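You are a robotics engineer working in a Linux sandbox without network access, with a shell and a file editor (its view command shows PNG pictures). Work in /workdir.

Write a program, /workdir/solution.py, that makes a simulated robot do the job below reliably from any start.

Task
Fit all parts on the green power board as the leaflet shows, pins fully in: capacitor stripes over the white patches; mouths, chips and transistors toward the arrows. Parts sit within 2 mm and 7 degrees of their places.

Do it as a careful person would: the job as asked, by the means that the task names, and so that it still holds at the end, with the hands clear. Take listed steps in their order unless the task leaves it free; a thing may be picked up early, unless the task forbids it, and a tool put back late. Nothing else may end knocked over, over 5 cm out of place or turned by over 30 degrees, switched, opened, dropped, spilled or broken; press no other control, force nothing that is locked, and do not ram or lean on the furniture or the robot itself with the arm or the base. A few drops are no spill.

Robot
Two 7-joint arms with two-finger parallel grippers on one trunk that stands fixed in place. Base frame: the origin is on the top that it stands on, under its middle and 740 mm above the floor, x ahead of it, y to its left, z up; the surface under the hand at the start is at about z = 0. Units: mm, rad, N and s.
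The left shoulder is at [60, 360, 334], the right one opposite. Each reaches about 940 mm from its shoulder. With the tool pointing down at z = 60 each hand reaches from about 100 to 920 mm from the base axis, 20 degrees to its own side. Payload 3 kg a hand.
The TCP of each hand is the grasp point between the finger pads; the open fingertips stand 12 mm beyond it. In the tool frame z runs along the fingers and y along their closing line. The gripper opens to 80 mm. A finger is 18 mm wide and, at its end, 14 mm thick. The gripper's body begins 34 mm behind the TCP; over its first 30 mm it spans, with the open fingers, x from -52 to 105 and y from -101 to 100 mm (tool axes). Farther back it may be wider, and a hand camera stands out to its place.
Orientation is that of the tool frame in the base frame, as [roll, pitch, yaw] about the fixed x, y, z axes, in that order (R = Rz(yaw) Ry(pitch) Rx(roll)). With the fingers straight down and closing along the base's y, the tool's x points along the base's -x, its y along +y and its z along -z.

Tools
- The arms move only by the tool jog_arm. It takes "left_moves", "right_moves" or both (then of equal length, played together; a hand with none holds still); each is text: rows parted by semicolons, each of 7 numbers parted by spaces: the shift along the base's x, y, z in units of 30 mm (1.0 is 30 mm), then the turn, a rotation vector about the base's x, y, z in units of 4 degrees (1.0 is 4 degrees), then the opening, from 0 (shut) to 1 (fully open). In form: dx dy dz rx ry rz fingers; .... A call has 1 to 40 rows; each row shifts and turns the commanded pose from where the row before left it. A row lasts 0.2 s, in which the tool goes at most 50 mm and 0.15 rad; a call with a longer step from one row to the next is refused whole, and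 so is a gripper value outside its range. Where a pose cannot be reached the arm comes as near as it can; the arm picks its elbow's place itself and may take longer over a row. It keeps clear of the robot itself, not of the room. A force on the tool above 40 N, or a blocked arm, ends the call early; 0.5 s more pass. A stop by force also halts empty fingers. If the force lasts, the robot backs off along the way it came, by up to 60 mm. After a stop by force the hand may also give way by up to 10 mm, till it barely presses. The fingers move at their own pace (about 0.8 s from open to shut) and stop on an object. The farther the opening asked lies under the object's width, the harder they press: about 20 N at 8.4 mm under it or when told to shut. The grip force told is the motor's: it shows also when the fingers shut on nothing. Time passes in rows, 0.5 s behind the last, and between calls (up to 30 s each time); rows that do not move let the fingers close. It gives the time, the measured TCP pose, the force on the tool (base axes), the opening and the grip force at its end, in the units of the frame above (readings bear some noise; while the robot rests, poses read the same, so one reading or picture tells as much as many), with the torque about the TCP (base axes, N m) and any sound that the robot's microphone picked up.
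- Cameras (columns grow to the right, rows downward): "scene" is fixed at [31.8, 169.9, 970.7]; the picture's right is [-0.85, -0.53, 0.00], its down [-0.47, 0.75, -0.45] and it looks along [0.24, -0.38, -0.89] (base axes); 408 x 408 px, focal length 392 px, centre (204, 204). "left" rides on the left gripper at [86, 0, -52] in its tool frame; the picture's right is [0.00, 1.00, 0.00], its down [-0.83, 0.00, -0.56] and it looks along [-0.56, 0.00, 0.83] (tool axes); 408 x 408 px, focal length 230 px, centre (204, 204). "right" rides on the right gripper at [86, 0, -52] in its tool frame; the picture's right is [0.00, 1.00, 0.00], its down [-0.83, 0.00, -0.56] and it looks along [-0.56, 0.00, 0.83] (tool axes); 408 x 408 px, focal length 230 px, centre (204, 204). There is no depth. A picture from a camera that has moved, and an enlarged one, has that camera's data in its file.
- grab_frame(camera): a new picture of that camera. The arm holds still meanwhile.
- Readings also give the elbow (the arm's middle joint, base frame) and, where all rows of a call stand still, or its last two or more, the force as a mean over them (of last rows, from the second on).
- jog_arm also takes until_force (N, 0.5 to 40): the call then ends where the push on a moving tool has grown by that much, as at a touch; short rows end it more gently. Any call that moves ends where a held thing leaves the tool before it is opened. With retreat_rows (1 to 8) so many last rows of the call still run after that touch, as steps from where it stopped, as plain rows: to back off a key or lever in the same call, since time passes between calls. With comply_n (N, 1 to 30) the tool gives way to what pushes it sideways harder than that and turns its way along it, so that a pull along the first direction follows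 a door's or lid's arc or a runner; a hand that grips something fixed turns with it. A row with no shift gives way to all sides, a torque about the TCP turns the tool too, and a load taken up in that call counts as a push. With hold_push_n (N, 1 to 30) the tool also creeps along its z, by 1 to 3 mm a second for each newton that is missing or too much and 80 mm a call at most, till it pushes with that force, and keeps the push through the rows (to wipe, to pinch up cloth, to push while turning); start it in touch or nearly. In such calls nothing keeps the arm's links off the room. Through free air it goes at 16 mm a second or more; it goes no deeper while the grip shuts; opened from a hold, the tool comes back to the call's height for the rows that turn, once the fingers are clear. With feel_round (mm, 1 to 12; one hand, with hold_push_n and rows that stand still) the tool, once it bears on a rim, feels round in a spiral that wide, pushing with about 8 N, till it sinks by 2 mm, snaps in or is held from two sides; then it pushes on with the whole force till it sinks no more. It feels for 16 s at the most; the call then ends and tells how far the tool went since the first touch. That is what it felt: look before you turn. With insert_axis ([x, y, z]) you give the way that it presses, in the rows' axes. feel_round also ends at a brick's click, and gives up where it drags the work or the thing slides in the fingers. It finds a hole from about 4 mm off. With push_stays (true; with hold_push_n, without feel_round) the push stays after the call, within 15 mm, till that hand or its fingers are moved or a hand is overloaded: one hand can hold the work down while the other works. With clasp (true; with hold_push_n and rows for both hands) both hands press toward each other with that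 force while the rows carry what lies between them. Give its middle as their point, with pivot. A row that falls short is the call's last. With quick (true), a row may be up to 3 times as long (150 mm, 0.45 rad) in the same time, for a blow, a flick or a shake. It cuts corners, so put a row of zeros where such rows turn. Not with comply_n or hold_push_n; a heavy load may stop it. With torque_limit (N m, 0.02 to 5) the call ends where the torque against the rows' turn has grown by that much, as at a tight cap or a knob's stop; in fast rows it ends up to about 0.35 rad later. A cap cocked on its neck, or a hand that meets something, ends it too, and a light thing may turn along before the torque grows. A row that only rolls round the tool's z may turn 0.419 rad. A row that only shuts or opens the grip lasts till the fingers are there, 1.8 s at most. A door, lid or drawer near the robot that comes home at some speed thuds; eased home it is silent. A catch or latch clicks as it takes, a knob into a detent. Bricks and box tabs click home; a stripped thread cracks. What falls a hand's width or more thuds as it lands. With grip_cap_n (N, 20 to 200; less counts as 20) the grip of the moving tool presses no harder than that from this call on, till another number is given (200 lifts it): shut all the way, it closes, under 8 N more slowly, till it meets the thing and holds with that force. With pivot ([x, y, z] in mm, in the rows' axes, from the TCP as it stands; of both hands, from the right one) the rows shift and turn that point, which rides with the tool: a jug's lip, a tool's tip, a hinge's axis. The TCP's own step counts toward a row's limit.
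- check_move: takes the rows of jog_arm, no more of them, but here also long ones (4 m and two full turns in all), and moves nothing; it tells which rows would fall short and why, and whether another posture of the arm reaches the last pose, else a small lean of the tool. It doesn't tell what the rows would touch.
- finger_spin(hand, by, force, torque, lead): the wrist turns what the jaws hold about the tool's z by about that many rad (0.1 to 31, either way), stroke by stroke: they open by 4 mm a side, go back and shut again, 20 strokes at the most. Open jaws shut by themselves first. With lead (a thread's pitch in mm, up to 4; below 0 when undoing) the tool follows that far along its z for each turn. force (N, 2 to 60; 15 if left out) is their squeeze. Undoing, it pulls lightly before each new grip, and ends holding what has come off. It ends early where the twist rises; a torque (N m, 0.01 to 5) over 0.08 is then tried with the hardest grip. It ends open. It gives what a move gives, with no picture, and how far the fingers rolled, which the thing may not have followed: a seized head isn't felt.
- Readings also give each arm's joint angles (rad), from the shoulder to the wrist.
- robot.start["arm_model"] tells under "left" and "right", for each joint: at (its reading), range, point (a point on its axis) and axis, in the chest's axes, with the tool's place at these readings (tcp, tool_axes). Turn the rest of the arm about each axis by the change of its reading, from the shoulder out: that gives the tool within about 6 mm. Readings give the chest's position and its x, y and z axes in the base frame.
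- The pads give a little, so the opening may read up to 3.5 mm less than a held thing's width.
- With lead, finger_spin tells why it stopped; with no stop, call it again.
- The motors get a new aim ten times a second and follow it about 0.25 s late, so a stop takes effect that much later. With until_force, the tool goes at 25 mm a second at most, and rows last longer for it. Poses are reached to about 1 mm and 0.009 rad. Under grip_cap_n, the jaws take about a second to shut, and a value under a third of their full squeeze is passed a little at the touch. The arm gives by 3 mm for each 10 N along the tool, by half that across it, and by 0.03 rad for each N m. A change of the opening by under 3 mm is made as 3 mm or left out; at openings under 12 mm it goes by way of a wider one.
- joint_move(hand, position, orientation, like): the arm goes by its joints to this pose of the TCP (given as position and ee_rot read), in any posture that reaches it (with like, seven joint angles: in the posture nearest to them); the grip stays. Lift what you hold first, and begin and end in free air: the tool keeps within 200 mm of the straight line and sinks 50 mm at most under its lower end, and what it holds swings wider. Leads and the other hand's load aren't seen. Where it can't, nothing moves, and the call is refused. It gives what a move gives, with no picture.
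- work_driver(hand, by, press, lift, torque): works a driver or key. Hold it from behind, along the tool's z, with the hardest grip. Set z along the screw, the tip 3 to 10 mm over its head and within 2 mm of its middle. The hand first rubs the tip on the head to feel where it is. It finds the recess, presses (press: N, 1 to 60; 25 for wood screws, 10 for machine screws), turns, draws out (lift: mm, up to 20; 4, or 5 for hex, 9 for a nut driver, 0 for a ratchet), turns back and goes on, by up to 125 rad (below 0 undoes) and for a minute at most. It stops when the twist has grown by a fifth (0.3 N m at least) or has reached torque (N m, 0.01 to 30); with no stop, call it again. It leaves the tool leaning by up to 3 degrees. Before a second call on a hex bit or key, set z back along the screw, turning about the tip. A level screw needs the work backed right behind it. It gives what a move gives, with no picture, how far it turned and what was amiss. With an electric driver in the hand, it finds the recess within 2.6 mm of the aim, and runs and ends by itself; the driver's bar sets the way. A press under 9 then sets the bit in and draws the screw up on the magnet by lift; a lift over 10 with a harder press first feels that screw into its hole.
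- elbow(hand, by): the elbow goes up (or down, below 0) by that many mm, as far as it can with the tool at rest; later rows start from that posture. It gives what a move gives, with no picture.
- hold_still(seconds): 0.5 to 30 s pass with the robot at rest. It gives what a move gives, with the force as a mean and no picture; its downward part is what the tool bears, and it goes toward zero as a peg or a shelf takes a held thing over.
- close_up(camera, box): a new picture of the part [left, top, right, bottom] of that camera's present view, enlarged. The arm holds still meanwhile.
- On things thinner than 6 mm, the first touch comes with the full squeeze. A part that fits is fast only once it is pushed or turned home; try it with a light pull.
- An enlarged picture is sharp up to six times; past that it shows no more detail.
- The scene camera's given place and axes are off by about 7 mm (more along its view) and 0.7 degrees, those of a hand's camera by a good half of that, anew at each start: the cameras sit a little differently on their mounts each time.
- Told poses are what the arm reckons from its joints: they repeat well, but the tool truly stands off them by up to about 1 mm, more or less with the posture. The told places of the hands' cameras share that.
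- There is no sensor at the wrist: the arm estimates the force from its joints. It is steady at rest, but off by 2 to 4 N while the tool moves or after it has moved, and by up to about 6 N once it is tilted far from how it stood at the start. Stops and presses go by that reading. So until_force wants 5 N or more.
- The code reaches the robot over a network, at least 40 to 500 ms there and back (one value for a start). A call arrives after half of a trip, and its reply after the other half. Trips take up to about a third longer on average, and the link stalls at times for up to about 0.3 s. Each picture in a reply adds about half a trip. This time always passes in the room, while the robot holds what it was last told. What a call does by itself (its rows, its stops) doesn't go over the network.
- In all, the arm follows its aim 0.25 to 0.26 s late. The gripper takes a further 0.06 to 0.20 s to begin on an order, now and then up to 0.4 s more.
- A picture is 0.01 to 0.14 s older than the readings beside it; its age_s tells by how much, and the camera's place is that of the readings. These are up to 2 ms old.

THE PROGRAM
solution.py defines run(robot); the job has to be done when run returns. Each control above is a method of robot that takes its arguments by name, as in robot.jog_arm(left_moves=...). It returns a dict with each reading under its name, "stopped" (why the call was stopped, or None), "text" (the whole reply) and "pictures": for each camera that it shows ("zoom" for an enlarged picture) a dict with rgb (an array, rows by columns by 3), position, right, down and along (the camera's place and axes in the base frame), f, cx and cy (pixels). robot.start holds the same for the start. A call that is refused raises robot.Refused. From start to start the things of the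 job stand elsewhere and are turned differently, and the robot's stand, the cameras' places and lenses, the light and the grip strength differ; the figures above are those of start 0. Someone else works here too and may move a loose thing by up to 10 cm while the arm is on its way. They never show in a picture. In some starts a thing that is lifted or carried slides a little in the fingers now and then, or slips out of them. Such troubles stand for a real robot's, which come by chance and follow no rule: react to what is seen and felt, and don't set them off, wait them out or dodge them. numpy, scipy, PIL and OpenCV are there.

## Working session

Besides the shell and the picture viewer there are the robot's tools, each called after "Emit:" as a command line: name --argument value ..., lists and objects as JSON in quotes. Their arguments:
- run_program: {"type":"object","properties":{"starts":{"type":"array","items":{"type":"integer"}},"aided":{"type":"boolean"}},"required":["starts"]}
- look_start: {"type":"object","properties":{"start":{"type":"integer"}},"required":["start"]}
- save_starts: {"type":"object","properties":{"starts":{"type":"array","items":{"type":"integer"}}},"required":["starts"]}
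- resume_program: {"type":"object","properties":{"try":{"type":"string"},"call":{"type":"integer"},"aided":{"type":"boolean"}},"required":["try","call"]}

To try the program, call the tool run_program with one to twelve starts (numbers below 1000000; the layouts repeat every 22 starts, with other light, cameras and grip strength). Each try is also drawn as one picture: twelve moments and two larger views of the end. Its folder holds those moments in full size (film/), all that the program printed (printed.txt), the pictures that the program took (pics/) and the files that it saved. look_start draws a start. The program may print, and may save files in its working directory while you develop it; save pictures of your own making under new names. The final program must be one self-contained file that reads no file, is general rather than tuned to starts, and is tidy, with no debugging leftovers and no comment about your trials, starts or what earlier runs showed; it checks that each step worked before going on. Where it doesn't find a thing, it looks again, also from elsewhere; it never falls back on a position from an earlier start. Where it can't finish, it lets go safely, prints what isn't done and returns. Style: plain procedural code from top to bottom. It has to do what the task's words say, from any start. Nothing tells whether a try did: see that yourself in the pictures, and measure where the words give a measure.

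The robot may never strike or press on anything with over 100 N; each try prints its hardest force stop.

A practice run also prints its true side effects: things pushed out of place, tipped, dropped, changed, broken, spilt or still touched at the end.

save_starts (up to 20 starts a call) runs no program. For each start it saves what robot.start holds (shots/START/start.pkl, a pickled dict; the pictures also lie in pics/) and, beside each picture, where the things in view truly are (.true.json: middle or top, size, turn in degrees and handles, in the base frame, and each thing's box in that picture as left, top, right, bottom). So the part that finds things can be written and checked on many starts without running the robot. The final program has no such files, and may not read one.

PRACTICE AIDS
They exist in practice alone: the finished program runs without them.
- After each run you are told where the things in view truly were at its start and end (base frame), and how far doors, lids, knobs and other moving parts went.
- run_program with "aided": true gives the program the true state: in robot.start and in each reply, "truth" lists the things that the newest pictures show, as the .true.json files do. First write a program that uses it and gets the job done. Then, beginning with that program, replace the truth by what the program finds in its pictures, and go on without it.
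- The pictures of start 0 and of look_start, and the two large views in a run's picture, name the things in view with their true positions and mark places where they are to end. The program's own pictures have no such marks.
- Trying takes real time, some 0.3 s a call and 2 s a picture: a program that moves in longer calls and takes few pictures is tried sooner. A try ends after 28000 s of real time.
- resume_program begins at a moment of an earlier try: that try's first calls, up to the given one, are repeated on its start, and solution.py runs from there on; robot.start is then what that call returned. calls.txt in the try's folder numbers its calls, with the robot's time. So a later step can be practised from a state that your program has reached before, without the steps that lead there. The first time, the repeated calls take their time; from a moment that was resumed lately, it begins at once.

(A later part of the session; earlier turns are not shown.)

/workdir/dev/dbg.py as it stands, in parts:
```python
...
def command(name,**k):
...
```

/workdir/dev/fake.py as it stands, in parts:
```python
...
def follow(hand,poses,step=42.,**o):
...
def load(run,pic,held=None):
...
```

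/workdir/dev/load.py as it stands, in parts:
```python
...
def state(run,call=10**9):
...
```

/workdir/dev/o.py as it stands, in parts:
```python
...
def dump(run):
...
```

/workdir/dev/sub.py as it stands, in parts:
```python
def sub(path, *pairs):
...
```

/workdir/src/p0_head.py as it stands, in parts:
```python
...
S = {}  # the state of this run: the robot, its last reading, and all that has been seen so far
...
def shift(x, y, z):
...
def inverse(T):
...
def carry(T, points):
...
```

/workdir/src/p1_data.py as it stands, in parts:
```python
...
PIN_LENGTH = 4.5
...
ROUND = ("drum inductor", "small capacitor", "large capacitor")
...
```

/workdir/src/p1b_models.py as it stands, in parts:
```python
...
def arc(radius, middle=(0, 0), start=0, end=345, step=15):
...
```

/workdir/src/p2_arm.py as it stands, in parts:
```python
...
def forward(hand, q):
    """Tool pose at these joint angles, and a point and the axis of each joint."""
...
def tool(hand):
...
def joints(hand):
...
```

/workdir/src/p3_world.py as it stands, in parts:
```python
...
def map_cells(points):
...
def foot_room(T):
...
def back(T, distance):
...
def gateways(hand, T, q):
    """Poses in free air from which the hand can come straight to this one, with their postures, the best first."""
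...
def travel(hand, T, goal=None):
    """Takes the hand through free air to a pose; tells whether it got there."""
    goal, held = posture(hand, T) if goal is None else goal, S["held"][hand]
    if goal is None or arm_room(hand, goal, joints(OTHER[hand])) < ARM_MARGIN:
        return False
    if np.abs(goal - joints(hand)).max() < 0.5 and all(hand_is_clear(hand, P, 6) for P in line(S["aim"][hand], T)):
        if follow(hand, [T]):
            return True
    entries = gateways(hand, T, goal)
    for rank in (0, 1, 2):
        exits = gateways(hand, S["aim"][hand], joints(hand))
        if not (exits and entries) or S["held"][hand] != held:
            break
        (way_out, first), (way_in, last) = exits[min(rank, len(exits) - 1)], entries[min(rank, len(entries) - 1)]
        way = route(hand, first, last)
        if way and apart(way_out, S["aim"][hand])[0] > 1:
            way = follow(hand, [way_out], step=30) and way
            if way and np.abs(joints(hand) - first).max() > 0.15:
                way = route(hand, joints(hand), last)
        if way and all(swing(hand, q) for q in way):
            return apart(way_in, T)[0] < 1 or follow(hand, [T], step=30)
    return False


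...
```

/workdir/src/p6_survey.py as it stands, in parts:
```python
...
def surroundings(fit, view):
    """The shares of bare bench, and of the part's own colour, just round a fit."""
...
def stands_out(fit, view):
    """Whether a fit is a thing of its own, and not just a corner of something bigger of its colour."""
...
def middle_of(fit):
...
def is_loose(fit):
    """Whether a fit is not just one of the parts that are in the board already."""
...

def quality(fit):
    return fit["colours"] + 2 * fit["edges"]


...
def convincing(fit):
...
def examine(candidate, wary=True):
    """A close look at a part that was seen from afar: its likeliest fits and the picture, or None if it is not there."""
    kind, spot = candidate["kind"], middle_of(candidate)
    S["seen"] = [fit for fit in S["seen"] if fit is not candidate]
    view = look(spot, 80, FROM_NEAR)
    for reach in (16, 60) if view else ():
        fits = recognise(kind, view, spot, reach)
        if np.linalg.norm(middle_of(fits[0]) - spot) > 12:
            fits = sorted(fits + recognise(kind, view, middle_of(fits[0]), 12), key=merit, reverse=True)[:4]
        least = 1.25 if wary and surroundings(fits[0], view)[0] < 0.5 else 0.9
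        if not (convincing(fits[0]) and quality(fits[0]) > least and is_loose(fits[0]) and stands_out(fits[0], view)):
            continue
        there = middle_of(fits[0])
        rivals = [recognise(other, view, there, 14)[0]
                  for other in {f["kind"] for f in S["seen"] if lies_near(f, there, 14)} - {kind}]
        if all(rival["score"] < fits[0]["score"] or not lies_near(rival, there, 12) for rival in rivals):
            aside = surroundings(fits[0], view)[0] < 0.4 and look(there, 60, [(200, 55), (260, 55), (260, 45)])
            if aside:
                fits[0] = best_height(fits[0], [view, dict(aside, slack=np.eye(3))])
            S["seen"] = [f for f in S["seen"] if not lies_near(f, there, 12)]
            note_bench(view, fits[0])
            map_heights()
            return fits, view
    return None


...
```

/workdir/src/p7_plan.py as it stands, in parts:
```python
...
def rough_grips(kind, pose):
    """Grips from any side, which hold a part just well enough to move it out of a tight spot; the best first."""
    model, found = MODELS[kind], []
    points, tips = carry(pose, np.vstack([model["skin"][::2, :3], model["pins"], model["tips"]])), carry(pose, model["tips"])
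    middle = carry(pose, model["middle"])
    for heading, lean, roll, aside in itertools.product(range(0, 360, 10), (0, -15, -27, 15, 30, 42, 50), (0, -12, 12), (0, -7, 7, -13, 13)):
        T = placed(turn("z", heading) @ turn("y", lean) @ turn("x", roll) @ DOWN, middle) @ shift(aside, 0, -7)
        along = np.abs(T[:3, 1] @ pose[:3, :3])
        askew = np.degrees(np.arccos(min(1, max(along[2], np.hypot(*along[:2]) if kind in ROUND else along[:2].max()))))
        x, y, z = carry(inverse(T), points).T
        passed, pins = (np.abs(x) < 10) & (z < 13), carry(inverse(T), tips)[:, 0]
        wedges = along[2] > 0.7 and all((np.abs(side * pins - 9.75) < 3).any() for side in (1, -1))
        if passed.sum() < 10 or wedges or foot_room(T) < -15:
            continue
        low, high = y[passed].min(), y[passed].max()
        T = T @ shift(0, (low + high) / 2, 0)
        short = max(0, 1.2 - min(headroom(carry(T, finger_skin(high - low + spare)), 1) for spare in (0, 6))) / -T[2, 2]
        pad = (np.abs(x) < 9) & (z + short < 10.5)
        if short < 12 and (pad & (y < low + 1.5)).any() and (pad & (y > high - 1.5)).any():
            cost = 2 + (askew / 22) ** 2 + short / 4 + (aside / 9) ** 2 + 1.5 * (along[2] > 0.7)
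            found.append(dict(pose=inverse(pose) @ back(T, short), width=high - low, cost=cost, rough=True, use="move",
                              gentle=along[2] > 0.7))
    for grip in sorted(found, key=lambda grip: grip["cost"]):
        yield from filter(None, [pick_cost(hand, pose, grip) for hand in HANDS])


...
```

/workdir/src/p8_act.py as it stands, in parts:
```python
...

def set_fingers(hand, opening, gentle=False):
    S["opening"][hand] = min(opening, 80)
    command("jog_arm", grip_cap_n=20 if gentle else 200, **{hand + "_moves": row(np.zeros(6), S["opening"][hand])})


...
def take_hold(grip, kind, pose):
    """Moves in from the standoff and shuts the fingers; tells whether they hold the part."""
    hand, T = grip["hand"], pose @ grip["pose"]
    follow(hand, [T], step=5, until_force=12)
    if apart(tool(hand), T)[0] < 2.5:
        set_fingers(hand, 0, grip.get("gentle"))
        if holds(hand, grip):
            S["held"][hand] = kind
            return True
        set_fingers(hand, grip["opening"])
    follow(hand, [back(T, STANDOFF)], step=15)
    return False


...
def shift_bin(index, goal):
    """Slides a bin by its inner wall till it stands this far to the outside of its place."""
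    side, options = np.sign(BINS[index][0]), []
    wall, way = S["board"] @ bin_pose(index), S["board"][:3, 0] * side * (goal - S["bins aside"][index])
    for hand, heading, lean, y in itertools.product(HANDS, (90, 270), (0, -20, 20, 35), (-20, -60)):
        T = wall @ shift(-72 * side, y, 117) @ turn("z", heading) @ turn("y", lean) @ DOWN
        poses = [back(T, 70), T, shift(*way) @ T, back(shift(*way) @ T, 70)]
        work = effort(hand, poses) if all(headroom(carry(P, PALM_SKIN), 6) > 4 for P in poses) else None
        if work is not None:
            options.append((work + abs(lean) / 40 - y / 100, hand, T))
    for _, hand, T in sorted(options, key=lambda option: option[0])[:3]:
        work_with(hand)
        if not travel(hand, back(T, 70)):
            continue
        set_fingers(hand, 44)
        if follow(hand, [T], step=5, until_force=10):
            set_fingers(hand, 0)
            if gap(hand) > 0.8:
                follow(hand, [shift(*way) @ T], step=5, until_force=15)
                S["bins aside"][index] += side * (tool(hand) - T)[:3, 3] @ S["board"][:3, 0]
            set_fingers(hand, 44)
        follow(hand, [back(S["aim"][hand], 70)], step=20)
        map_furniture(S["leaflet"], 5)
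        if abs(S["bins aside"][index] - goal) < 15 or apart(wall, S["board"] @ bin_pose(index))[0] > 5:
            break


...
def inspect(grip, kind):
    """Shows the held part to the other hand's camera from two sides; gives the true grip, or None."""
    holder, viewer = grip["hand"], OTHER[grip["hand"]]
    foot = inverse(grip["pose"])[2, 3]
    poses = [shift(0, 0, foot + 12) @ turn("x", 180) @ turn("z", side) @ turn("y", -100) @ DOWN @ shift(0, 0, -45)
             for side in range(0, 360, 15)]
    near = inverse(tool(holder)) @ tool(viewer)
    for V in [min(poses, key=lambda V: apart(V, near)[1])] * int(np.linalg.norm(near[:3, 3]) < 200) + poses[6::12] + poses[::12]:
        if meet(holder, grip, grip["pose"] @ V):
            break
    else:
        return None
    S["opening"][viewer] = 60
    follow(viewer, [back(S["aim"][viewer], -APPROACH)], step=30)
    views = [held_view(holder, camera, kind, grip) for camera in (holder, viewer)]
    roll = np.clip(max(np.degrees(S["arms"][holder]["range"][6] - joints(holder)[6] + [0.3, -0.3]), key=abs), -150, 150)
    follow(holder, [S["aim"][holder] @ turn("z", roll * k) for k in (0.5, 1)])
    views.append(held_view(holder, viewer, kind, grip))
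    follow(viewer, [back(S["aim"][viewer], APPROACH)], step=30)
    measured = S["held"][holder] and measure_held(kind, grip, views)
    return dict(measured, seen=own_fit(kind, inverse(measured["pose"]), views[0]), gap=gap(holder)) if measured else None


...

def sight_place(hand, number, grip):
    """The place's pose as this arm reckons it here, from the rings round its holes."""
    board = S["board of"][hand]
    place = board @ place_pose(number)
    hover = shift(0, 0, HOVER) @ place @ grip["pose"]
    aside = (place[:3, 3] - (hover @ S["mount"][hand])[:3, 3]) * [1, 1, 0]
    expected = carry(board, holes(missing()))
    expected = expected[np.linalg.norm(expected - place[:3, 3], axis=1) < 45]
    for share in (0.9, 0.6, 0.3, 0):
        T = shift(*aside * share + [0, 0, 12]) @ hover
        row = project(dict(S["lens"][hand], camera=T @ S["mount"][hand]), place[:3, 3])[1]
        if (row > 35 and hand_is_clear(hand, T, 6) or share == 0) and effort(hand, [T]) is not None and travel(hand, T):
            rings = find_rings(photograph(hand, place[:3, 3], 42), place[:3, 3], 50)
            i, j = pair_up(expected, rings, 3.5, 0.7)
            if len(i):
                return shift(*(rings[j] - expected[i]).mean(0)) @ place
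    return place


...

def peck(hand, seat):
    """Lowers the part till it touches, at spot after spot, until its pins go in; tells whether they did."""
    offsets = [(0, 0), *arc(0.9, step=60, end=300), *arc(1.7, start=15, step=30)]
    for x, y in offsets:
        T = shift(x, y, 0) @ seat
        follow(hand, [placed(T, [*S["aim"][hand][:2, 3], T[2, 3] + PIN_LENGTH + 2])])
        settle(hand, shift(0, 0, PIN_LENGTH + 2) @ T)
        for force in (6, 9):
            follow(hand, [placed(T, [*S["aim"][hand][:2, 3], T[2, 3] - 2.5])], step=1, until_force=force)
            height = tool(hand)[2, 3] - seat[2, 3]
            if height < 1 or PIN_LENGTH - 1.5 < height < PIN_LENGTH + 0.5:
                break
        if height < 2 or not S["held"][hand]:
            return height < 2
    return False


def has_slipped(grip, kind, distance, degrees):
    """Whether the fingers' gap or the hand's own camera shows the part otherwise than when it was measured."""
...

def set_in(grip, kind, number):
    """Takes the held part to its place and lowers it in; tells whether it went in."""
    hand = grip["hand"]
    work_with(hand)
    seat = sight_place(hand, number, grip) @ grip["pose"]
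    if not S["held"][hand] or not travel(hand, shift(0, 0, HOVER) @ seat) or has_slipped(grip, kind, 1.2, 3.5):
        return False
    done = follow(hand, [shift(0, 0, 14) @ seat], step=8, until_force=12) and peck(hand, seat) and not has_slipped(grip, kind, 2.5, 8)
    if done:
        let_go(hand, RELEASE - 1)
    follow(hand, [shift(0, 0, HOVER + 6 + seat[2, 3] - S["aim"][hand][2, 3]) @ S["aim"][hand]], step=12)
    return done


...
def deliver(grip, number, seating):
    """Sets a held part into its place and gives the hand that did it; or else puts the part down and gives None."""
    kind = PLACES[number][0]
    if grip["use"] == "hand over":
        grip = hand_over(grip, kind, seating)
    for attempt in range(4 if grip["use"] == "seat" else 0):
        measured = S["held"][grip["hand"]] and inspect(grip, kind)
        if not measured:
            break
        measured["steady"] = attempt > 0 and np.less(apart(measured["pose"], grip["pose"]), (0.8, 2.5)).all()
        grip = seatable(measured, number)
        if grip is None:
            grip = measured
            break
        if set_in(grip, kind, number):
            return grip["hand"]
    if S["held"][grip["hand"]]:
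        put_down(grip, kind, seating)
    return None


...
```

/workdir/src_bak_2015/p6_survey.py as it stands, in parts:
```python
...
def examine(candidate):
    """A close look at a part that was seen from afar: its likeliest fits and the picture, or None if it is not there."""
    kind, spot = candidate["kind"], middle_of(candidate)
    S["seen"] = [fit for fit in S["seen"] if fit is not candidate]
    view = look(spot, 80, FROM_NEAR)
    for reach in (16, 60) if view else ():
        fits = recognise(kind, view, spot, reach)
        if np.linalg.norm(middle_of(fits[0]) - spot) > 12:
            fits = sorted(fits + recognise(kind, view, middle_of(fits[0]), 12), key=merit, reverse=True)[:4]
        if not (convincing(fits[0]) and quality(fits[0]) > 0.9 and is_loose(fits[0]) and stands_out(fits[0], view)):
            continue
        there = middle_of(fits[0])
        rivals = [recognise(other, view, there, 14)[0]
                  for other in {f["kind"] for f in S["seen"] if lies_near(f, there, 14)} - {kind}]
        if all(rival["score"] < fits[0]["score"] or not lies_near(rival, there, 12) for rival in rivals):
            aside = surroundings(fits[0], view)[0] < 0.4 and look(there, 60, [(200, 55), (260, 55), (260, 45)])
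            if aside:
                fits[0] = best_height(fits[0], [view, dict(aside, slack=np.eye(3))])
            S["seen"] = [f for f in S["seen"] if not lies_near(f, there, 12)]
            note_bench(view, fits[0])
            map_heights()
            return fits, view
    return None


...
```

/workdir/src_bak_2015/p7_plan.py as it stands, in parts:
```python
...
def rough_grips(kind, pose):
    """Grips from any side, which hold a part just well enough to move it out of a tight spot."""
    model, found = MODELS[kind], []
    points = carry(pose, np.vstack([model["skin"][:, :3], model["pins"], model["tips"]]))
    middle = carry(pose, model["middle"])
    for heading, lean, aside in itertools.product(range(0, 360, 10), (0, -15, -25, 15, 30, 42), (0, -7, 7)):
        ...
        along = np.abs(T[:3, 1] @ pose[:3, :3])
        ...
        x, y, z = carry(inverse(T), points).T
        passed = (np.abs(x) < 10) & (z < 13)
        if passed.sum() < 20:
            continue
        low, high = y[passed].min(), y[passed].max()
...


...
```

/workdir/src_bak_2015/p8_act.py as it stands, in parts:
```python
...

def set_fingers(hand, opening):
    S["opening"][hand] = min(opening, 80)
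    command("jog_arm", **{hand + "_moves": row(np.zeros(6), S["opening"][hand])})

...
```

View /workdir/v/a.png

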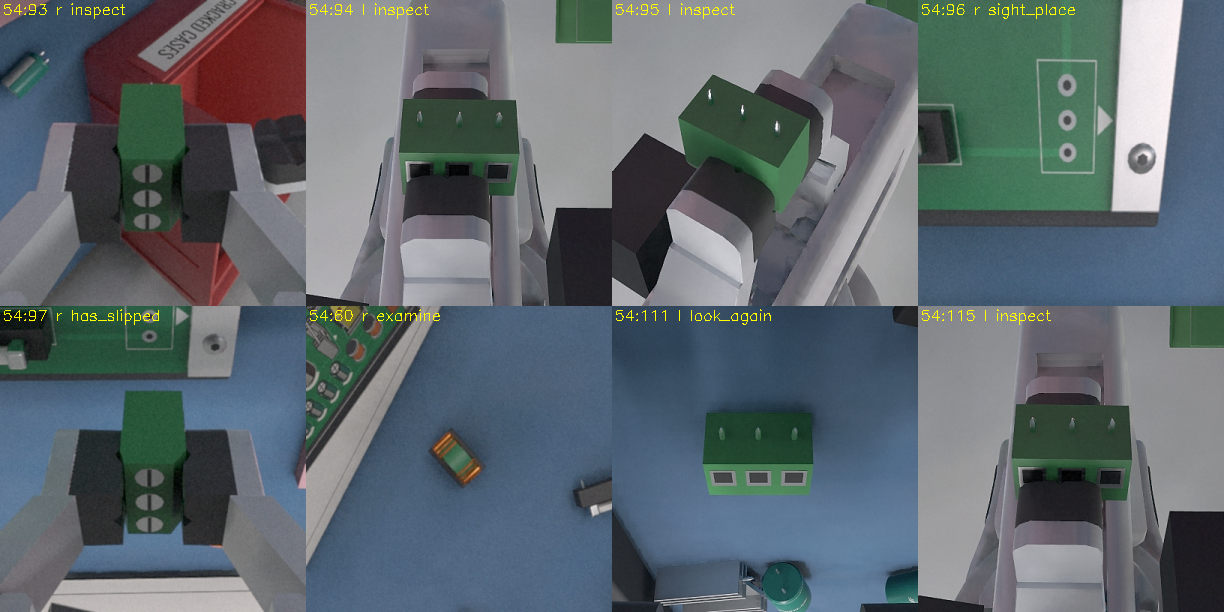

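```bash
cd /workdir; export OMP_NUM_THREADS=1; cat > dev/t12.py <<'E'
exec(open('/workdir/dev/fake.py').read())
for run in sorted(glob.glob('runs/%s_*'%sys.argv[1])):
    run=run.split('/')[-1]; D=dump(run); state(run); out=[]; last=None
    for e in D['ev']:
        if e[0]=='measure_held': last=e[2]
        if e[0]=='peck': out.append('%s%d%s'%(e[1][0][0],max(1,round((e[4]-e[3]-1)/4.3)),'' if e[2] else 'F'))
    print(run[-2:],' '.join(out))
E
python3 dev/t12.py 031; cat src/p4_cam.py | sed -n '/def find_rings/,$p'; grep calibrate runs/031_start54/log.txt | head -2
```

```text
44 l1 l1 l1 l1 r1 l1 l1 l1 l1 l1 l1 l1 l1 r1 l3 l1 l1 l1
45 r1 l1 l24F l1 r1 l1 r1 l1 l1 r1 r1 l1
48 l1 r1 r1 r1 r1 l1 l1 l1 l6 r1 l1 r1 l1 r1 l1 l1
52 l1 l3 l1 l2 l1 l1 l1 l1 l2 l1 l1 l1 l1 r1 l1 l1
53 r2 l1 l3 r1 r1 r1 r1 r1 r6 r1 r1 r1 r6 l1 r1
54 l6 l14 l1 l7 l1 r25F r24F r24F r24F r24F r25F r25F r24F r5 l1 l1 l8
55 l5 l1 r1 l1 l3 l1 l2 l2 l23F l1 l1 l1 l1 l1 l1
56 r1 l1 r1 r1 r1 r1 l2 l3 r1 l1 l2 r1 l1 l1 r1 r1 l1
58 l1 r1 l1 l1 l1 r5 l1 l4 l1 l1 l1 l1 l3 l1 l1 l1 l1 l3 l1
61 l1 l1 l1 r1 l1 r1 r1 l2 r1 r1 r1 r1 r1 r1 r1 r4 r1 r1 r1 l1 l5
62 r1 r1 r1 r1
63 l1 l1 l5 l1 l1 l1 l1 l2 l1 l1 l1 l1
def find_rings(view, middle, radius):
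    """The solder rings that a picture shows on the board's level, around a point."""
    steps = np.arange(-radius, radius, 0.25)
    x, y = np.meshgrid(middle[0] + steps, middle[1] + steps, indexing="ij")
    flat = sample(view["rgb"][..., 0], project(view, np.stack([x, y, np.full_like(x, BOARD_TOP)], -1)))
    r = np.hypot(*np.mgrid[-14:15, -14:15]) / 4
    ring = cv2.GaussianBlur(((r > 1.1) & (r < 2.3)).astype(np.float32), (0, 0), 1.4)
    match = cv2.matchTemplate(flat, ring, cv2.TM_CCOEFF_NORMED)
    strong = (match > 0.62) & (cv2.matchTemplate(flat, ring, cv2.TM_CCOEFF) > 1000) & (match == grown(match, 10))
    found = []
    for i, j in np.argwhere(strong[1:-1, 1:-1]) + 1:
        fine = [(a - c) / (2 * (a - 2 * b + c) - 1e-9) for a, b, c in (match[i - 1:i + 2, j], match[i, j - 1:j + 2])]
        found.append([x[i + 14, 0] + fine[0] / 4, y[0, j + 14] + fine[1] / 4, BOARD_TOP])
    return np.array(found).reshape(-1, 3)


def pair_up(expected, rings, reach, tolerance, scales=(1,)):
    """Indices of the holes and rings that agree, after the common shift and scale on which most of them do."""
    found = [((), ())]
    for scale in scales if len(rings) else ():
        offsets = (rings + (scale - 1) * (rings - rings.mean(0)))[None, :, :2] - expected[:, None, :2]
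        i, j = np.nonzero(np.linalg.norm(offsets, axis=2) < reach)
        if len(i):
            near = np.linalg.norm(offsets[i, j][:, None] - offsets[i, j], axis=2) < tolerance
            best = near[np.argmax(near.sum(1) - np.linalg.norm(offsets[i, j], axis=1) / (2 * reach))]
            found.append((i[best], j[best]))
    return max(found, key=lambda pairs: len(pairs[0]))


def board_from_rings(rings, guess, reach):
    """The board's pose that explains the most rings, and their number."""
    pattern = holes(range(len(PLACES)))
    poses = [guess @ turn("z", flip + degrees) for flip in (0, 180) for degrees in np.arange(-4, 4.1, 1)]
    i, j = max((pair_up(carry(T, pattern), rings, reach, 1.5, (1, 0.98, 1.02)) for T in poses),
               key=lambda pairs: len(pairs[0]))
    if len(i) < 3:
        return guess, 0
    a, b = (p[:, 0] + 1j * p[:, 1] for p in (pattern[i], rings[j]))
    spin = np.angle(np.vdot(a - a.mean(), b - b.mean()))
    middle = b.mean() - np.exp(1j * spin) * a.mean()
    return shift(middle.real, middle.imag, 0) @ turn("z", np.degrees(spin)), len(i)


def green_plates(view):
    """Rough poses of the green patches in a picture, those of the board's size first."""
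    r, g, b = np.moveaxis(cv2.GaussianBlur(view["rgb"], (0, 0), 1), 2, 0)
    green = cv2.morphologyEx(((g > 1.2 * r) & (g > 1.12 * b)).astype(np.uint8), cv2.MORPH_CLOSE, np.ones((5, 5)))
    plates = []
    for outline in cv2.findContours(green, cv2.RETR_EXTERNAL, cv2.CHAIN_APPROX_NONE)[0]:
        middle, (length, width), degrees = cv2.minAreaRect(
            on_level(view, outline[:, 0], BOARD_TOP)[:, :2].astype(np.float32))
        if length < width:
            length, width, degrees = width, length, degrees + 90
        misfit = abs(length - 244) + abs(width - 141)
        if misfit < 90:
            plates.append((misfit, shift(*middle, 0) @ turn("z", degrees)))
    return [T for _, T in sorted(plates, key=lambda plate: plate[0])]


def find_board():
    for x, y in ((310, -130), (310, -330), (310, 100), (310, -530), (450, -130), (310, 350)):
        view = look([x, y, 0], 440, [(440, 90), (440, 75)])
        for guess in green_plates(view)[:2] if view else []:
            middle = guess[:3, 3] + [0, 0, BOARD_TOP]
            rings = find_rings(photograph(view["hand"], middle, 145), middle, 150)
            board, count = board_from_rings(rings, guess, 25)
            if count >= 15:
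                S["board"] = board
                return True
    return False


def calibrate(hand):
    """Finds the camera's true mount and colour cast, and the board as this arm reckons it."""
    work_with(hand)
    shoulder = S["arms"][hand]["point"][0]
    spots = carry(S["board"], [(x, 0, BOARD_TOP) for x in range(-70, 71, 20)])
    spot = min(spots, key=lambda p: abs(np.linalg.norm((p - shoulder)[:2]) - 480))
    stands = [(cost + extra, T) for distance, elevation, extra in ((190, 90, 0), (180, 65, 0), (230, 55, 0.7), (300, 50, 1.5))
              for cost, T in viewpoints(hand, spot, distance, elevation)]
    pattern, sightings, whites, tried = holes(range(len(PLACES))), [], [], []
    patches = carry(S["board"], [(x, -10, BOARD_TOP) for x in (-56, -53, -50, -18, -15, -12)])
    while stands and len(sightings) < 4 and len(tried) < 9:
        _, T = min(stands, key=lambda stand: stand[0] - min([apart(stand[1], P)[1] for P in tried] + [90]) / 20)
        tried.append(T)
        if not travel(hand, T):
            continue
        view = photograph(hand, spot, 95)
        rings = find_rings(view, spot, 130)
        i, j = pair_up(carry(S["board"], pattern), rings, 20, 2.5, np.arange(0.93, 1.08, 0.0175))
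        if len(i) >= 10:
            sightings.append((view, pattern[i], project(view, rings[j])))
            moved = (rings[j] - carry(S["board"], pattern[i])).mean(0)
            whites += list(sample(view["rgb"], project(view, patches + moved)[None], cv2.BORDER_CONSTANT)[0])
    if len(sightings) < 3:
        return False

    def misfit(x):
        board, mount = S["board"] @ twist([0, 0, x[3] / 100], x[:3]), S["mount"][hand] @ twist(x[7:10] / 100, x[4:7])
        errors = [x[2:3], x[4:7] * 0.02, x[7:10] * 0.15, x[10:] * 0.6]
        for (view, points, pixels), wobble in zip(sightings, x[10:].reshape(-1, 6)):
            camera = view["tool"] @ twist(wobble[3:] / 400, wobble[:3]) @ mount
            errors.append((project(dict(view, camera=camera), carry(board, points)) - pixels).ravel() * 170 / view["f"])
        return np.concatenate(errors)

    x = least_squares(misfit, np.zeros(10 + 6 * len(sightings)), loss="soft_l1", f_scale=0.2).x
    S["mount"][hand] = S["mount"][hand] @ twist(x[7:10] / 100, x[4:7])
    S["board of"][hand] = S["board"] @ twist([0, 0, x[3] / 100], [x[0], x[1], 0])
    whites = np.array([w for w in whites if w.min() > 90 and w.max() < 250]).reshape(-1, 3)
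    if len(whites):
        white = np.median(whites / whites.mean(1, keepdims=True), axis=0)
        S["balance"][hand] = np.clip(1 / white, 0.8, 1.25)
    return True


def find_leaflet(views):
    """The leaflet's pose in the board's frame: that in which its edges best part paper from bare mat."""
    half, slope = LEAFLET[0], carry(turn("x", LEAFLET[2]), [0, 1, 0])
    rim = [([x, 0, 0], [0, -1, 0]) for x in range(15 - half, half, 15)]
    rim += [(slope * up + [side * half, 0, 0], [side, 0, 0]) for side in (1, -1) for up in range(5, 90, 8)]
    points = np.array([[np.add(point, np.multiply(outward, k)) for point, outward in rim] for k in (-6, -2, 2, 6)])

    def contrast(pose):
        there = carry(S["board"] @ pose, points)
        return sum(((-1, -1, 1, 1) @ sample(view["bare"], project(view, there), cv2.BORDER_CONSTANT)).sum() for view in views)

    pose = max((shift(0, y, 0) @ turn("z", degrees) for y in range(170, 321, 5) for degrees in range(-16, 17, 2)), key=contrast)
    pose = max((pose @ shift(x, 0, 0) for x in range(-130, 131, 2)), key=contrast)
    return max((pose @ shift(x, y, 0) @ turn("z", degrees / 2) for x in (-2, 0, 2) for y in range(-4, 5) for degrees in range(-3, 4)),
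               key=contrast)
  14   23  calibrate right -> True  p2-5 
  26   47  calibrate left -> True  p6-9 
```

```bash
cd /workdir; export OMP_NUM_THREADS=1; cp -r src src_bak_2245; cat > /tmp/e.py <<'E'
exec(open('/workdir/dev/sub.py').read())
sub('src/p8_act.py',
 ('roll = np.clip(max(np.degrees(S["arms"][holder]["range"][6] - joints(holder)[6] + [0.3, -0.3]), key=abs), -150, 150)',
  'roll = np.clip(max(np.degrees(joints(holder)[6] - S["arms"][holder]["range"][6] + [-0.3, 0.3]), key=abs), -150, 150)'),
 ('def set_fingers(hand, opening, gentle=False):','def set_fingers(hand, opening):'),
 ('command("jog_arm", grip_cap_n=20 if gentle else 200, **{','command("jog_arm", **{'),
 ('set_fingers(hand, 0, grip.get("gentle"))','set_fingers(hand, 0)'),
 ('def peck(hand, seat):','def peck(hand, seat, radii):'),
 ('offsets = [(0, 0), *arc(0.9, step=60, end=300), *arc(1.7, start=15, step=30)]',
  'offsets = [(0, 0)] + [spot for radius in radii for spot in arc(radius, step=round(54 / radius), end=350)]'),
 ('PIN_LENGTH - 1.5 < height < PIN_LENGTH + 0.5','PIN_LENGTH - 1.5 < height < PIN_LENGTH + 1.2'),
 ('def set_in(grip, kind, number):','def set_in(grip, kind, number, radii):'),
 ('    done = follow(hand, [shift(0, 0, 14) @ seat], step=8, until_force=12) and peck(hand, seat) and not has_slipped(grip, kind, 2.5, 8)\n',
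  '    done = follow(hand, [shift(0, 0, 14) @ seat], step=8, until_force=12) and peck(hand, seat, radii)\n    done = done and not has_slipped(grip, kind, 2.5, 8)\n'),
 ('for attempt in range(4 if grip["use"] == "seat" else 0):','for attempt, radii in enumerate(PECK_RADII if grip["use"] == "seat" else ()):'),
 ('if set_in(grip, kind, number):','if set_in(grip, kind, number, radii):'),
 ('def sight_place(','PECK_RADII = [(0.9, 1.7), (0.9, 1.7), (0.9, 2.5, 3.2)]  # how far round the holes are sought, attempt by attempt\n\n\ndef sight_place('))
sub('src/p3_world.py',('exits = gateways(hand, S["aim"][hand], joints(hand))','exits = gateways(hand, S["aim"][hand], joints(hand)) or [(S["aim"][hand], joints(hand))]'),('if not (exits and entries) or','if not entries or'))
sub('src/p6_survey.py',('''        least = 1.25 if wary and surroundings(fits[0], view)[0] < 0.5 else 0.9
        if not (convincing(fits[0]) and quality(fits[0]) > least and is_loose(fits[0]) and stands_out(fits[0], view)):
''','''        if not (convincing(fits[0]) and quality(fits[0]) > 0.9 and is_loose(fits[0]) and stands_out(fits[0], view)):
            continue
        if is_buried(fits[0]) or wary and surroundings(fits[0], view)[0] < 0.78 and fits[0]["edges"] + fits[0]["pins"] / 2 < 0.62:
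'''),('def quality(fit):','''def is_buried(fit):
    """Whether a fit lies deep within a piece of furniture, where no part can be."""
    return S["furniture"][map_cells(middle_of(fit))] > middle_of(fit)[2] + 40


def quality(fit):'''))
sub('src/p7_plan.py',('''        askew = np.degrees(np.arccos(min(1, max(along[2], np.hypot(*along[:2]) if kind in ROUND else along[:2].max()))))
''','''        askew = np.degrees(np.arccos(min(1, np.hypot(*along[:2]) if kind in ROUND else along[:2].max())))
'''),
('''        passed, pins = (np.abs(x) < 10) & (z < 13), carry(inverse(T), tips)[:, 0]
        wedges = along[2] > 0.7 and all((np.abs(side * pins - 9.75) < 3).any() for side in (1, -1))
        if passed.sum() < 10 or wedges or foot_room(T) < -15:
''','''        passed = (np.abs(x) < 10) & (z < 13)
        if passed.sum() < 10 or along[2] > 0.7 or foot_room(T) < -15:  # pins that point at a pad would stick in it
'''),
('''    points, tips = carry(pose, np.vstack([model["skin"][::2, :3], model["pins"], model["tips"]])), carry(pose, model["tips"])
    middle = carry(pose, model["middle"])
''','''    points, middle = carry(pose, np.vstack([model["skin"][::2, :3], model["pins"], model["tips"]])), carry(pose, model["middle"])
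'''),
('''(aside / 9) ** 2 + 1.5 * (along[2] > 0.7)
            found.append(dict(pose=inverse(pose) @ back(T, short), width=high - low, cost=cost, rough=True, use="move",
                              gentle=along[2] > 0.7))''','''(aside / 9) ** 2
            found.append(dict(pose=inverse(pose) @ back(T, short), width=high - low, cost=cost, rough=True, use="move"))'''))
E
python3 /tmp/e.py; grep -n "def arc" -A4 src/*.py; grep -n '"pins"' src/p5_fit.py | head; cat > /tmp/t.py <<'E'
exec(open('/workdir/dev/fake.py').read())
D,p=load('031_start45',94,'left'); T,pts,ax=forward('left',joints('left')); print(ax[6]@T[:3,2], forward('right',joints('right'))[2][6]@tool('right')[:3,2])
for r in (0.9,1.7,2.5,3.2): print(len(arc(r, step=round(54 / r), end=350)))
E
python3 /tmp/t.py; (timeout 550 python3 dev/cov.py 0 & timeout 550 python3 dev/cov.py 1; wait) | sort -n | sed -E 's/[0-9]+:[a-z ]+\[[-0-9, ]+\] [lr] (pry|move)R? c-?[0-4]\.[0-9]( \| )?//g'
```

```text
src/p1b_models.py:30:def arc(radius, middle=(0, 0), start=0, end=345, step=15):
src/p1b_models.py-31-    turns = np.radians(np.arange(start, end + 1, step))
src/p1b_models.py-32-    return np.c_[np.cos(turns), np.sin(turns)] * radius + middle
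src/p1b_models.py-33-
src/p1b_models.py-34-
108:    pins = model["pins"][in_sight(model, pose, view, model["pins"])]
-1.0000000000000007 0.9999965972867819
6
11
16
21
0 65s 4:orange [221, -330] l moveR c6.4 | 7:drum in[184, -428] r push c6.4 | 12:control[121, -458] r push c9.6 | 18:heat si[3, 44] None
1 50s 9:small c[566, 256] None | 11:small c[643, 230] None | 
2 54s 1:film ca[142, -245] l push c6.1 | 5:green t[488, -146] r moveR c6.3 | 8:small c[234, -546] r move c5.5 | 9:small c[84, 53] r move c5.3 | 11:small c[184, 277] r moveR c6.8 | 18:heat si[208, -328] r push c6.8
3 42s 1:film ca[570, 29] r moveR c5.6 | 4:orange [404, -321] r move c5.6 | 6:drum in[156, -474] r moveR c9.1 | 13:transfo[195, -352] l moveR c6.2
4 51s 2:film ca[495, 243] r moveR c9.8 | 8:small c[480, -561] r push c0.2 | 9:small c[133, 227] r move c7.8 | 17:heat si[178, -280] l move c6.6 | 
5 30s 2:film ca[163, -266] l move c7.4 | 3:fuse ho[488, -608] r moveR c5.1 | 
6 40s 2:film ca[496, 87] l moveR c10.2 | 4:orange [536, -387] r move c5.0 | 6:drum in[510, -403] r moveR c5.0 | 7:drum in[495, -654] r move c5.8 | 12:control[426, -288] l moveR c5.7 | 13:transfo[212, -489] r move c5.9 | 16:large c[523, -236] l moveR c6.8 | 18:heat si[51, -283] None
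7 40s 3:fuse ho[484, -345] r moveR c5.3 | 4:orange [519, -459] r moveR c6.2 | 13:transfo[142, -479] r move c9.8 | 15:large c[147, 228] r move c6.2 | 
8 50s 4:orange [172, -264] l moveR c6.6 | 6:drum in[594, -515] r push c5.4 | 9:small c[502, 88] l moveR c5.3 | 11:small c[572, 13] r moveR c5.3 | 18:heat si[338, -406] None
9 68s 0:relay[141, 462] l move c8.9 | 4:orange [623, -176] None | 5:green t[125, 228] r move c5.8 | 10:small c[207, 338] r move c6.2 | 11:small c[511, 498] l push c8.4 | 12:control[547, -217] l moveR c6.2 | 15:large c[546, 319] r move c5.2 | 17:heat si[211, 113] r moveR c9.8
10 50s 1:film ca[155, -228] l push c4.2 | 3:fuse ho[412, -338] r moveR c5.6 | 6:drum in[292, -387] r moveR c6.4 | 12:control[82, -499] r push c8.0 | 13:transfo[182, -410] r move c8.7 | 15:large c[177, -190] l move c5.2 | 16:large c[187, -235] l move c6.0 | 17:heat si[293, -371] l move c5.1 | 
11 45s 4:orange [198, -351] None | 6:drum in[221, -373] l moveR c5.6 | 12:control[584, -463] r moveR c5.3 | 17:heat si[114, -466] r moveR c9.3 | 
12 68s 2:film ca[452, 16] l move c5.4 | 5:green t[203, 263] r move c5.3 | 7:drum in[81, -233] r push c7.4 | 10:small c[497, 333] r push c4.7 | 12:control[213, 33] r moveR c6.5 | 15:large c[569, 265] None | 
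13 38s 2:film ca[148, 226] r move c5.4 | 8:small c[420, -25] l move c5.0 | 10:small c[62, 138] l moveR c5.2 | 16:large c[578, -51] None | 17:heat si[228, -356] l move c5.7
14 52s 4:orange [344, -407] r moveR c11.1 | 12:control[120, -457] r push c9.0 | 16:large c[518, -585] r push c2.4
15 32s 4:orange [385, -474] r moveR c6.8 | 5:green t[513, 130] l move c5.7 | 12:control[195, -379] l moveR c6.7 | 16:heat si[518, -194] l moveR c5.7
16 39s 2:film ca[214, 383] r move c6.3 | 17:heat si[249, 658] None | 18:heat si[310, 580] None
17 70s 0:relay[609, 326] None | 2:film ca[557, 343] l push c5.7 | 3:fuse ho[456, -87] r push c1.5 | 8:small c[527, 214] l moveR c5.2 | 12:control[552, -190] l moveR c6.5 | 15:large c[374, 218] r push c0.2
18 38s 1:film ca[577, 252] None | 7:drum in[217, -470] r move c6.3 | 
19 62s 3:fuse ho[481, -228] r push c4.5 | 4:orange [81, -460] r push c7.4 | 7:drum in[154, -573] r move c5.8 | 11:small c[228, 231] r moveR c6.8 | 12:control[139, -218] l moveR c7.9 | 13:transfo[41, -195] l move c7.4
21 37s 6:drum in[449, -168] l move c5.2 | 7:drum in[447, -131] l moveR c5.0 | 12:control[391, -452] r move c5.7 | 15:large c[-38, 125] r moveR c6.7 | 16:large c[402, 556] l moveR c7.2 | 18:heat si[260, 480] None
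```

```bash
cd /workdir; cat dev/hard.py; sed -n 100,130p src/p5_fit.py; grep -n "def judge" -A22 src/p5_fit.py
```

```text
HARD=[(0, [320.0, -337.0], -90.0, [('control card', [121.0, -458.0, 4.0])]), (1, [320.0, -37.0], -90.0, [('small capacitor', [566.0, 256.0, 8.0]), ('small capacitor', [643.0, 230.0, 8.0])]), (4, [320.0, -137.0], -90.0, [('drum inductor', [604.0, -394.0, 8.0])]), (8, [321.0, -237.0], -89.8, [('orange terminal', [172.0, -264.0, 7.0]), ('small capacitor', [572.0, 13.0, 8.0])]), (9, [320.0, 63.0], -90.1, [('small capacitor', [511.0, 498.0, 8.0])]), (10, [320.0, -237.0], -90.0, [('film capacitor', [155.0, -228.0, 5.0]), ('drum inductor', [292.0, -387.0, 15.0])]), (11, [320.0, -237.0], -90.0, [('orange terminal', [198.0, -351.0, 7.0]), ('heat sink', [114.0, -466.0, 6.0])]), (12, [320.0, -38.0], -89.8, [('large capacitor', [569.0, 265.0, 12.0]), ('drum inductor', [81.0, -233.0, 8.0])]), (14, [321.0, -237.0], -90.1, [('control card', [120.0, -457.0, 4.0]), ('large capacitor', [518.0, -585.0, 12.0])]), (17, [319.0, 63.0], -90.0, [('relay', [609.0, 326.0, 11.0]), ('film capacitor', [557.0, 343.0, 5.0]), ('small capacitor', [262.0, 205.0, 13.0])]), (18, [320.0, -38.0], -90.1, [('film capacitor', [577.0, 252.0, 5.0])]), (19, [270.0, -187.0], -90.1, [('orange terminal', [81.0, -460.0, 7.0]), ('fuse holder', [481.0, -228.0, 6.0])])]

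TRUST_TRUTH=False; CAP=40*60
def run(robot):
    S.update({"robot": robot, "reading": robot.start, "fitted": [], "seen": [], "setbacks": [], "bins aside": [0, 0]})
    S.update(held={hand: None for hand in HANDS}, aim={hand: tool(hand) for hand in HANDS}, opening={hand: gap(hand) for hand in HANDS}, working="right")
    read_arm_model(); read_mounts()
    try:
        prepare()
        def score(h):
            return np.hypot(*(S['board'][:2,3]-h[1]))+sum(min([np.linalg.norm(middle_of(f)-p) for f in S['seen'] if f['kind']==k]+[60]) for k,p in h[3])/len(h[3])
        h=min(HARD,key=score); log('LAYOUT',h[0],score(h))
        for k,p in h[3]:
            n=next(n for n in missing() if PLACES[n][0]==k)
            S['seen']=[f for f in S['seen'] if f['kind']!=k or lies_near(f,np.array(p),25) or dict.__setitem__(f,'hide',1) or True]
            mine=[f for f in S['seen'] if f['kind']==k and lies_near(f,np.array(p),25)]
            S['seen']=mine+[f for f in S['seen'] if not any(f is m for m in mine)]
            safely(fit_part,n)
        for index in np.flatnonzero(S["bins aside"]): safely(shift_bin, index, 0)
        clear_hands()
    except Cap: log('CAP'); print('cap')
    except Exception: log(_tb.format_exc()); print(_tb.format_exc()[-500:])
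    checkpoint(); log('END',S['fitted'],dict(_CNT)); print('fitted',S['fitted'],'cpu',round(_t.process_time()))
_remember=remember
def remember(kind,pose,first=True): _remember(kind,pose,True)
        like, floor = likeness(side, paint), np.where(paint == MIRROR, 0.6, 0.12)
        evidence *= np.where(solid[:, None] < 0, 1 - 0.7 * like * (1 - likeness(side, "mat")), floor + (1 - floor) * like)
    off, evidence = best_peaks((steps[4:-5] + steps[5:-4]) / 2, jump, evidence, reach)
    return np.c_[points, across, off, evidence][np.maximum(*solids) >= 0]


def measure_pins(model, pose, view, reach):
    """The same for the pins, which show as thin lines that differ from both their sides."""
    pins = model["pins"][in_sight(model, pose, view, model["pins"])]
    if not len(pins):
        return np.zeros((0, 8))
    points, across, steps, colours = profiles(pose, view, pins, np.tile([0, 0, 1.0], (len(pins), 1)), reach + 1)
    wide, half = min(7, int(round(1.0 / (steps[1] - steps[0])))), max(1, int(0.46 / (steps[1] - steps[0])))
    at = np.arange(7, len(steps) - 7)
    ridge = np.mean([np.minimum(*(np.linalg.norm(colours[:, at + k] - colours[:, at + side], axis=2)
                                  for side in (-wide, wide))) for k in range(-half, half + 1)], axis=0)
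    off, evidence = best_peaks(steps[at], ridge, ridge ** 2 / (ridge ** 2 + 25 ** 2), reach)
    return np.c_[points, across, off, evidence]


def shifted(view, wobble):
    """The view with its camera moved by its share of the error between the arms' reckonings."""
    return dict(view, camera=shift(*(view.get("slack", np.zeros((3, 3))) @ wobble)) @ view["camera"])


def refine(kind, pose, views, reaches=(3, 2, 1.2, 0.7), wobble=(0, 0, 0), trust=(4, 4, 4, 0.3, 0.3, 0.3), prior=None):
    """Moves a pose till the part's edges and pins lie on those of the pictures."""
    model, wobble = MODELS[kind], np.array(wobble, float)
    prior = (pose if prior is None else prior) @ shift(*model["middle"])
    firm = np.r_[1 / np.array(trust), 1, 1, 1] ** 2
    for reach in reaches:
148:def judge(kind, pose, views, wobble=np.zeros(3)):
149-    """How well a pose explains the pictures: a sum, and the shares of colours, edges and pins that agree."""
150-    model, colours, edges, pins = MODELS[kind], [], [], []
151-    for view in views:
152-        view, skin = shifted(view, wobble), model["skin"]
153-        toward = unit(carry(inverse(pose), view["camera"][:3, 3]) - skin[:, :3])
154-        facing = (toward * skin[:, 3:6]).sum(1)
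155-        mirrored = (2 * facing[:, None] * skin[:, 3:6] - toward) @ pose[:3, :3].T @ view.get("up", (0, 0, 1))
156-        telling = (facing > 0.1) & ((skin[:, 7] != MIRROR) | (mirrored > 0))  # bright metal that mirrors the bench isn't
157-        skin, facing = skin[telling], facing[telling]
158-        seen = in_sight(model, pose, view, skin[:, :3])
159-        if seen.any():
160-            pixels = project(view, carry(pose, skin[seen, :3]))[None]
161-            gains = gain(sample(view["rgb"], pixels), sample(view["bare"], pixels), skin[seen, 7].astype(int))[0]
162-            colours.append(np.c_[gains, (skin[:, 6] * facing)[seen]])
163-        for found, measure in ((edges, measure_edges), (pins, measure_pins)):
164-            m = measure(model, pose, view, 0.6)
165-            found.append(m[:, 7] * np.exp(-0.5 * (m[:, 6] / 0.35) ** 2))
166-    colours, edges, pins = np.vstack(colours + [[0, 1]]), np.concatenate(edges), np.concatenate(pins)
167-    return dict(kind=kind, pose=pose, wobble=wobble, colours=np.average(colours[:, 0], weights=colours[:, 1]),
168-                edges=edges.sum() / max(len(edges), 1), pins=pins.sum() / max(len(pins), 1),
169-                score=0.3 * colours[:, 0] @ colours[:, 1] + (edges - 0.2).sum() + 4 * (pins - 0.3).sum())
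170-
```

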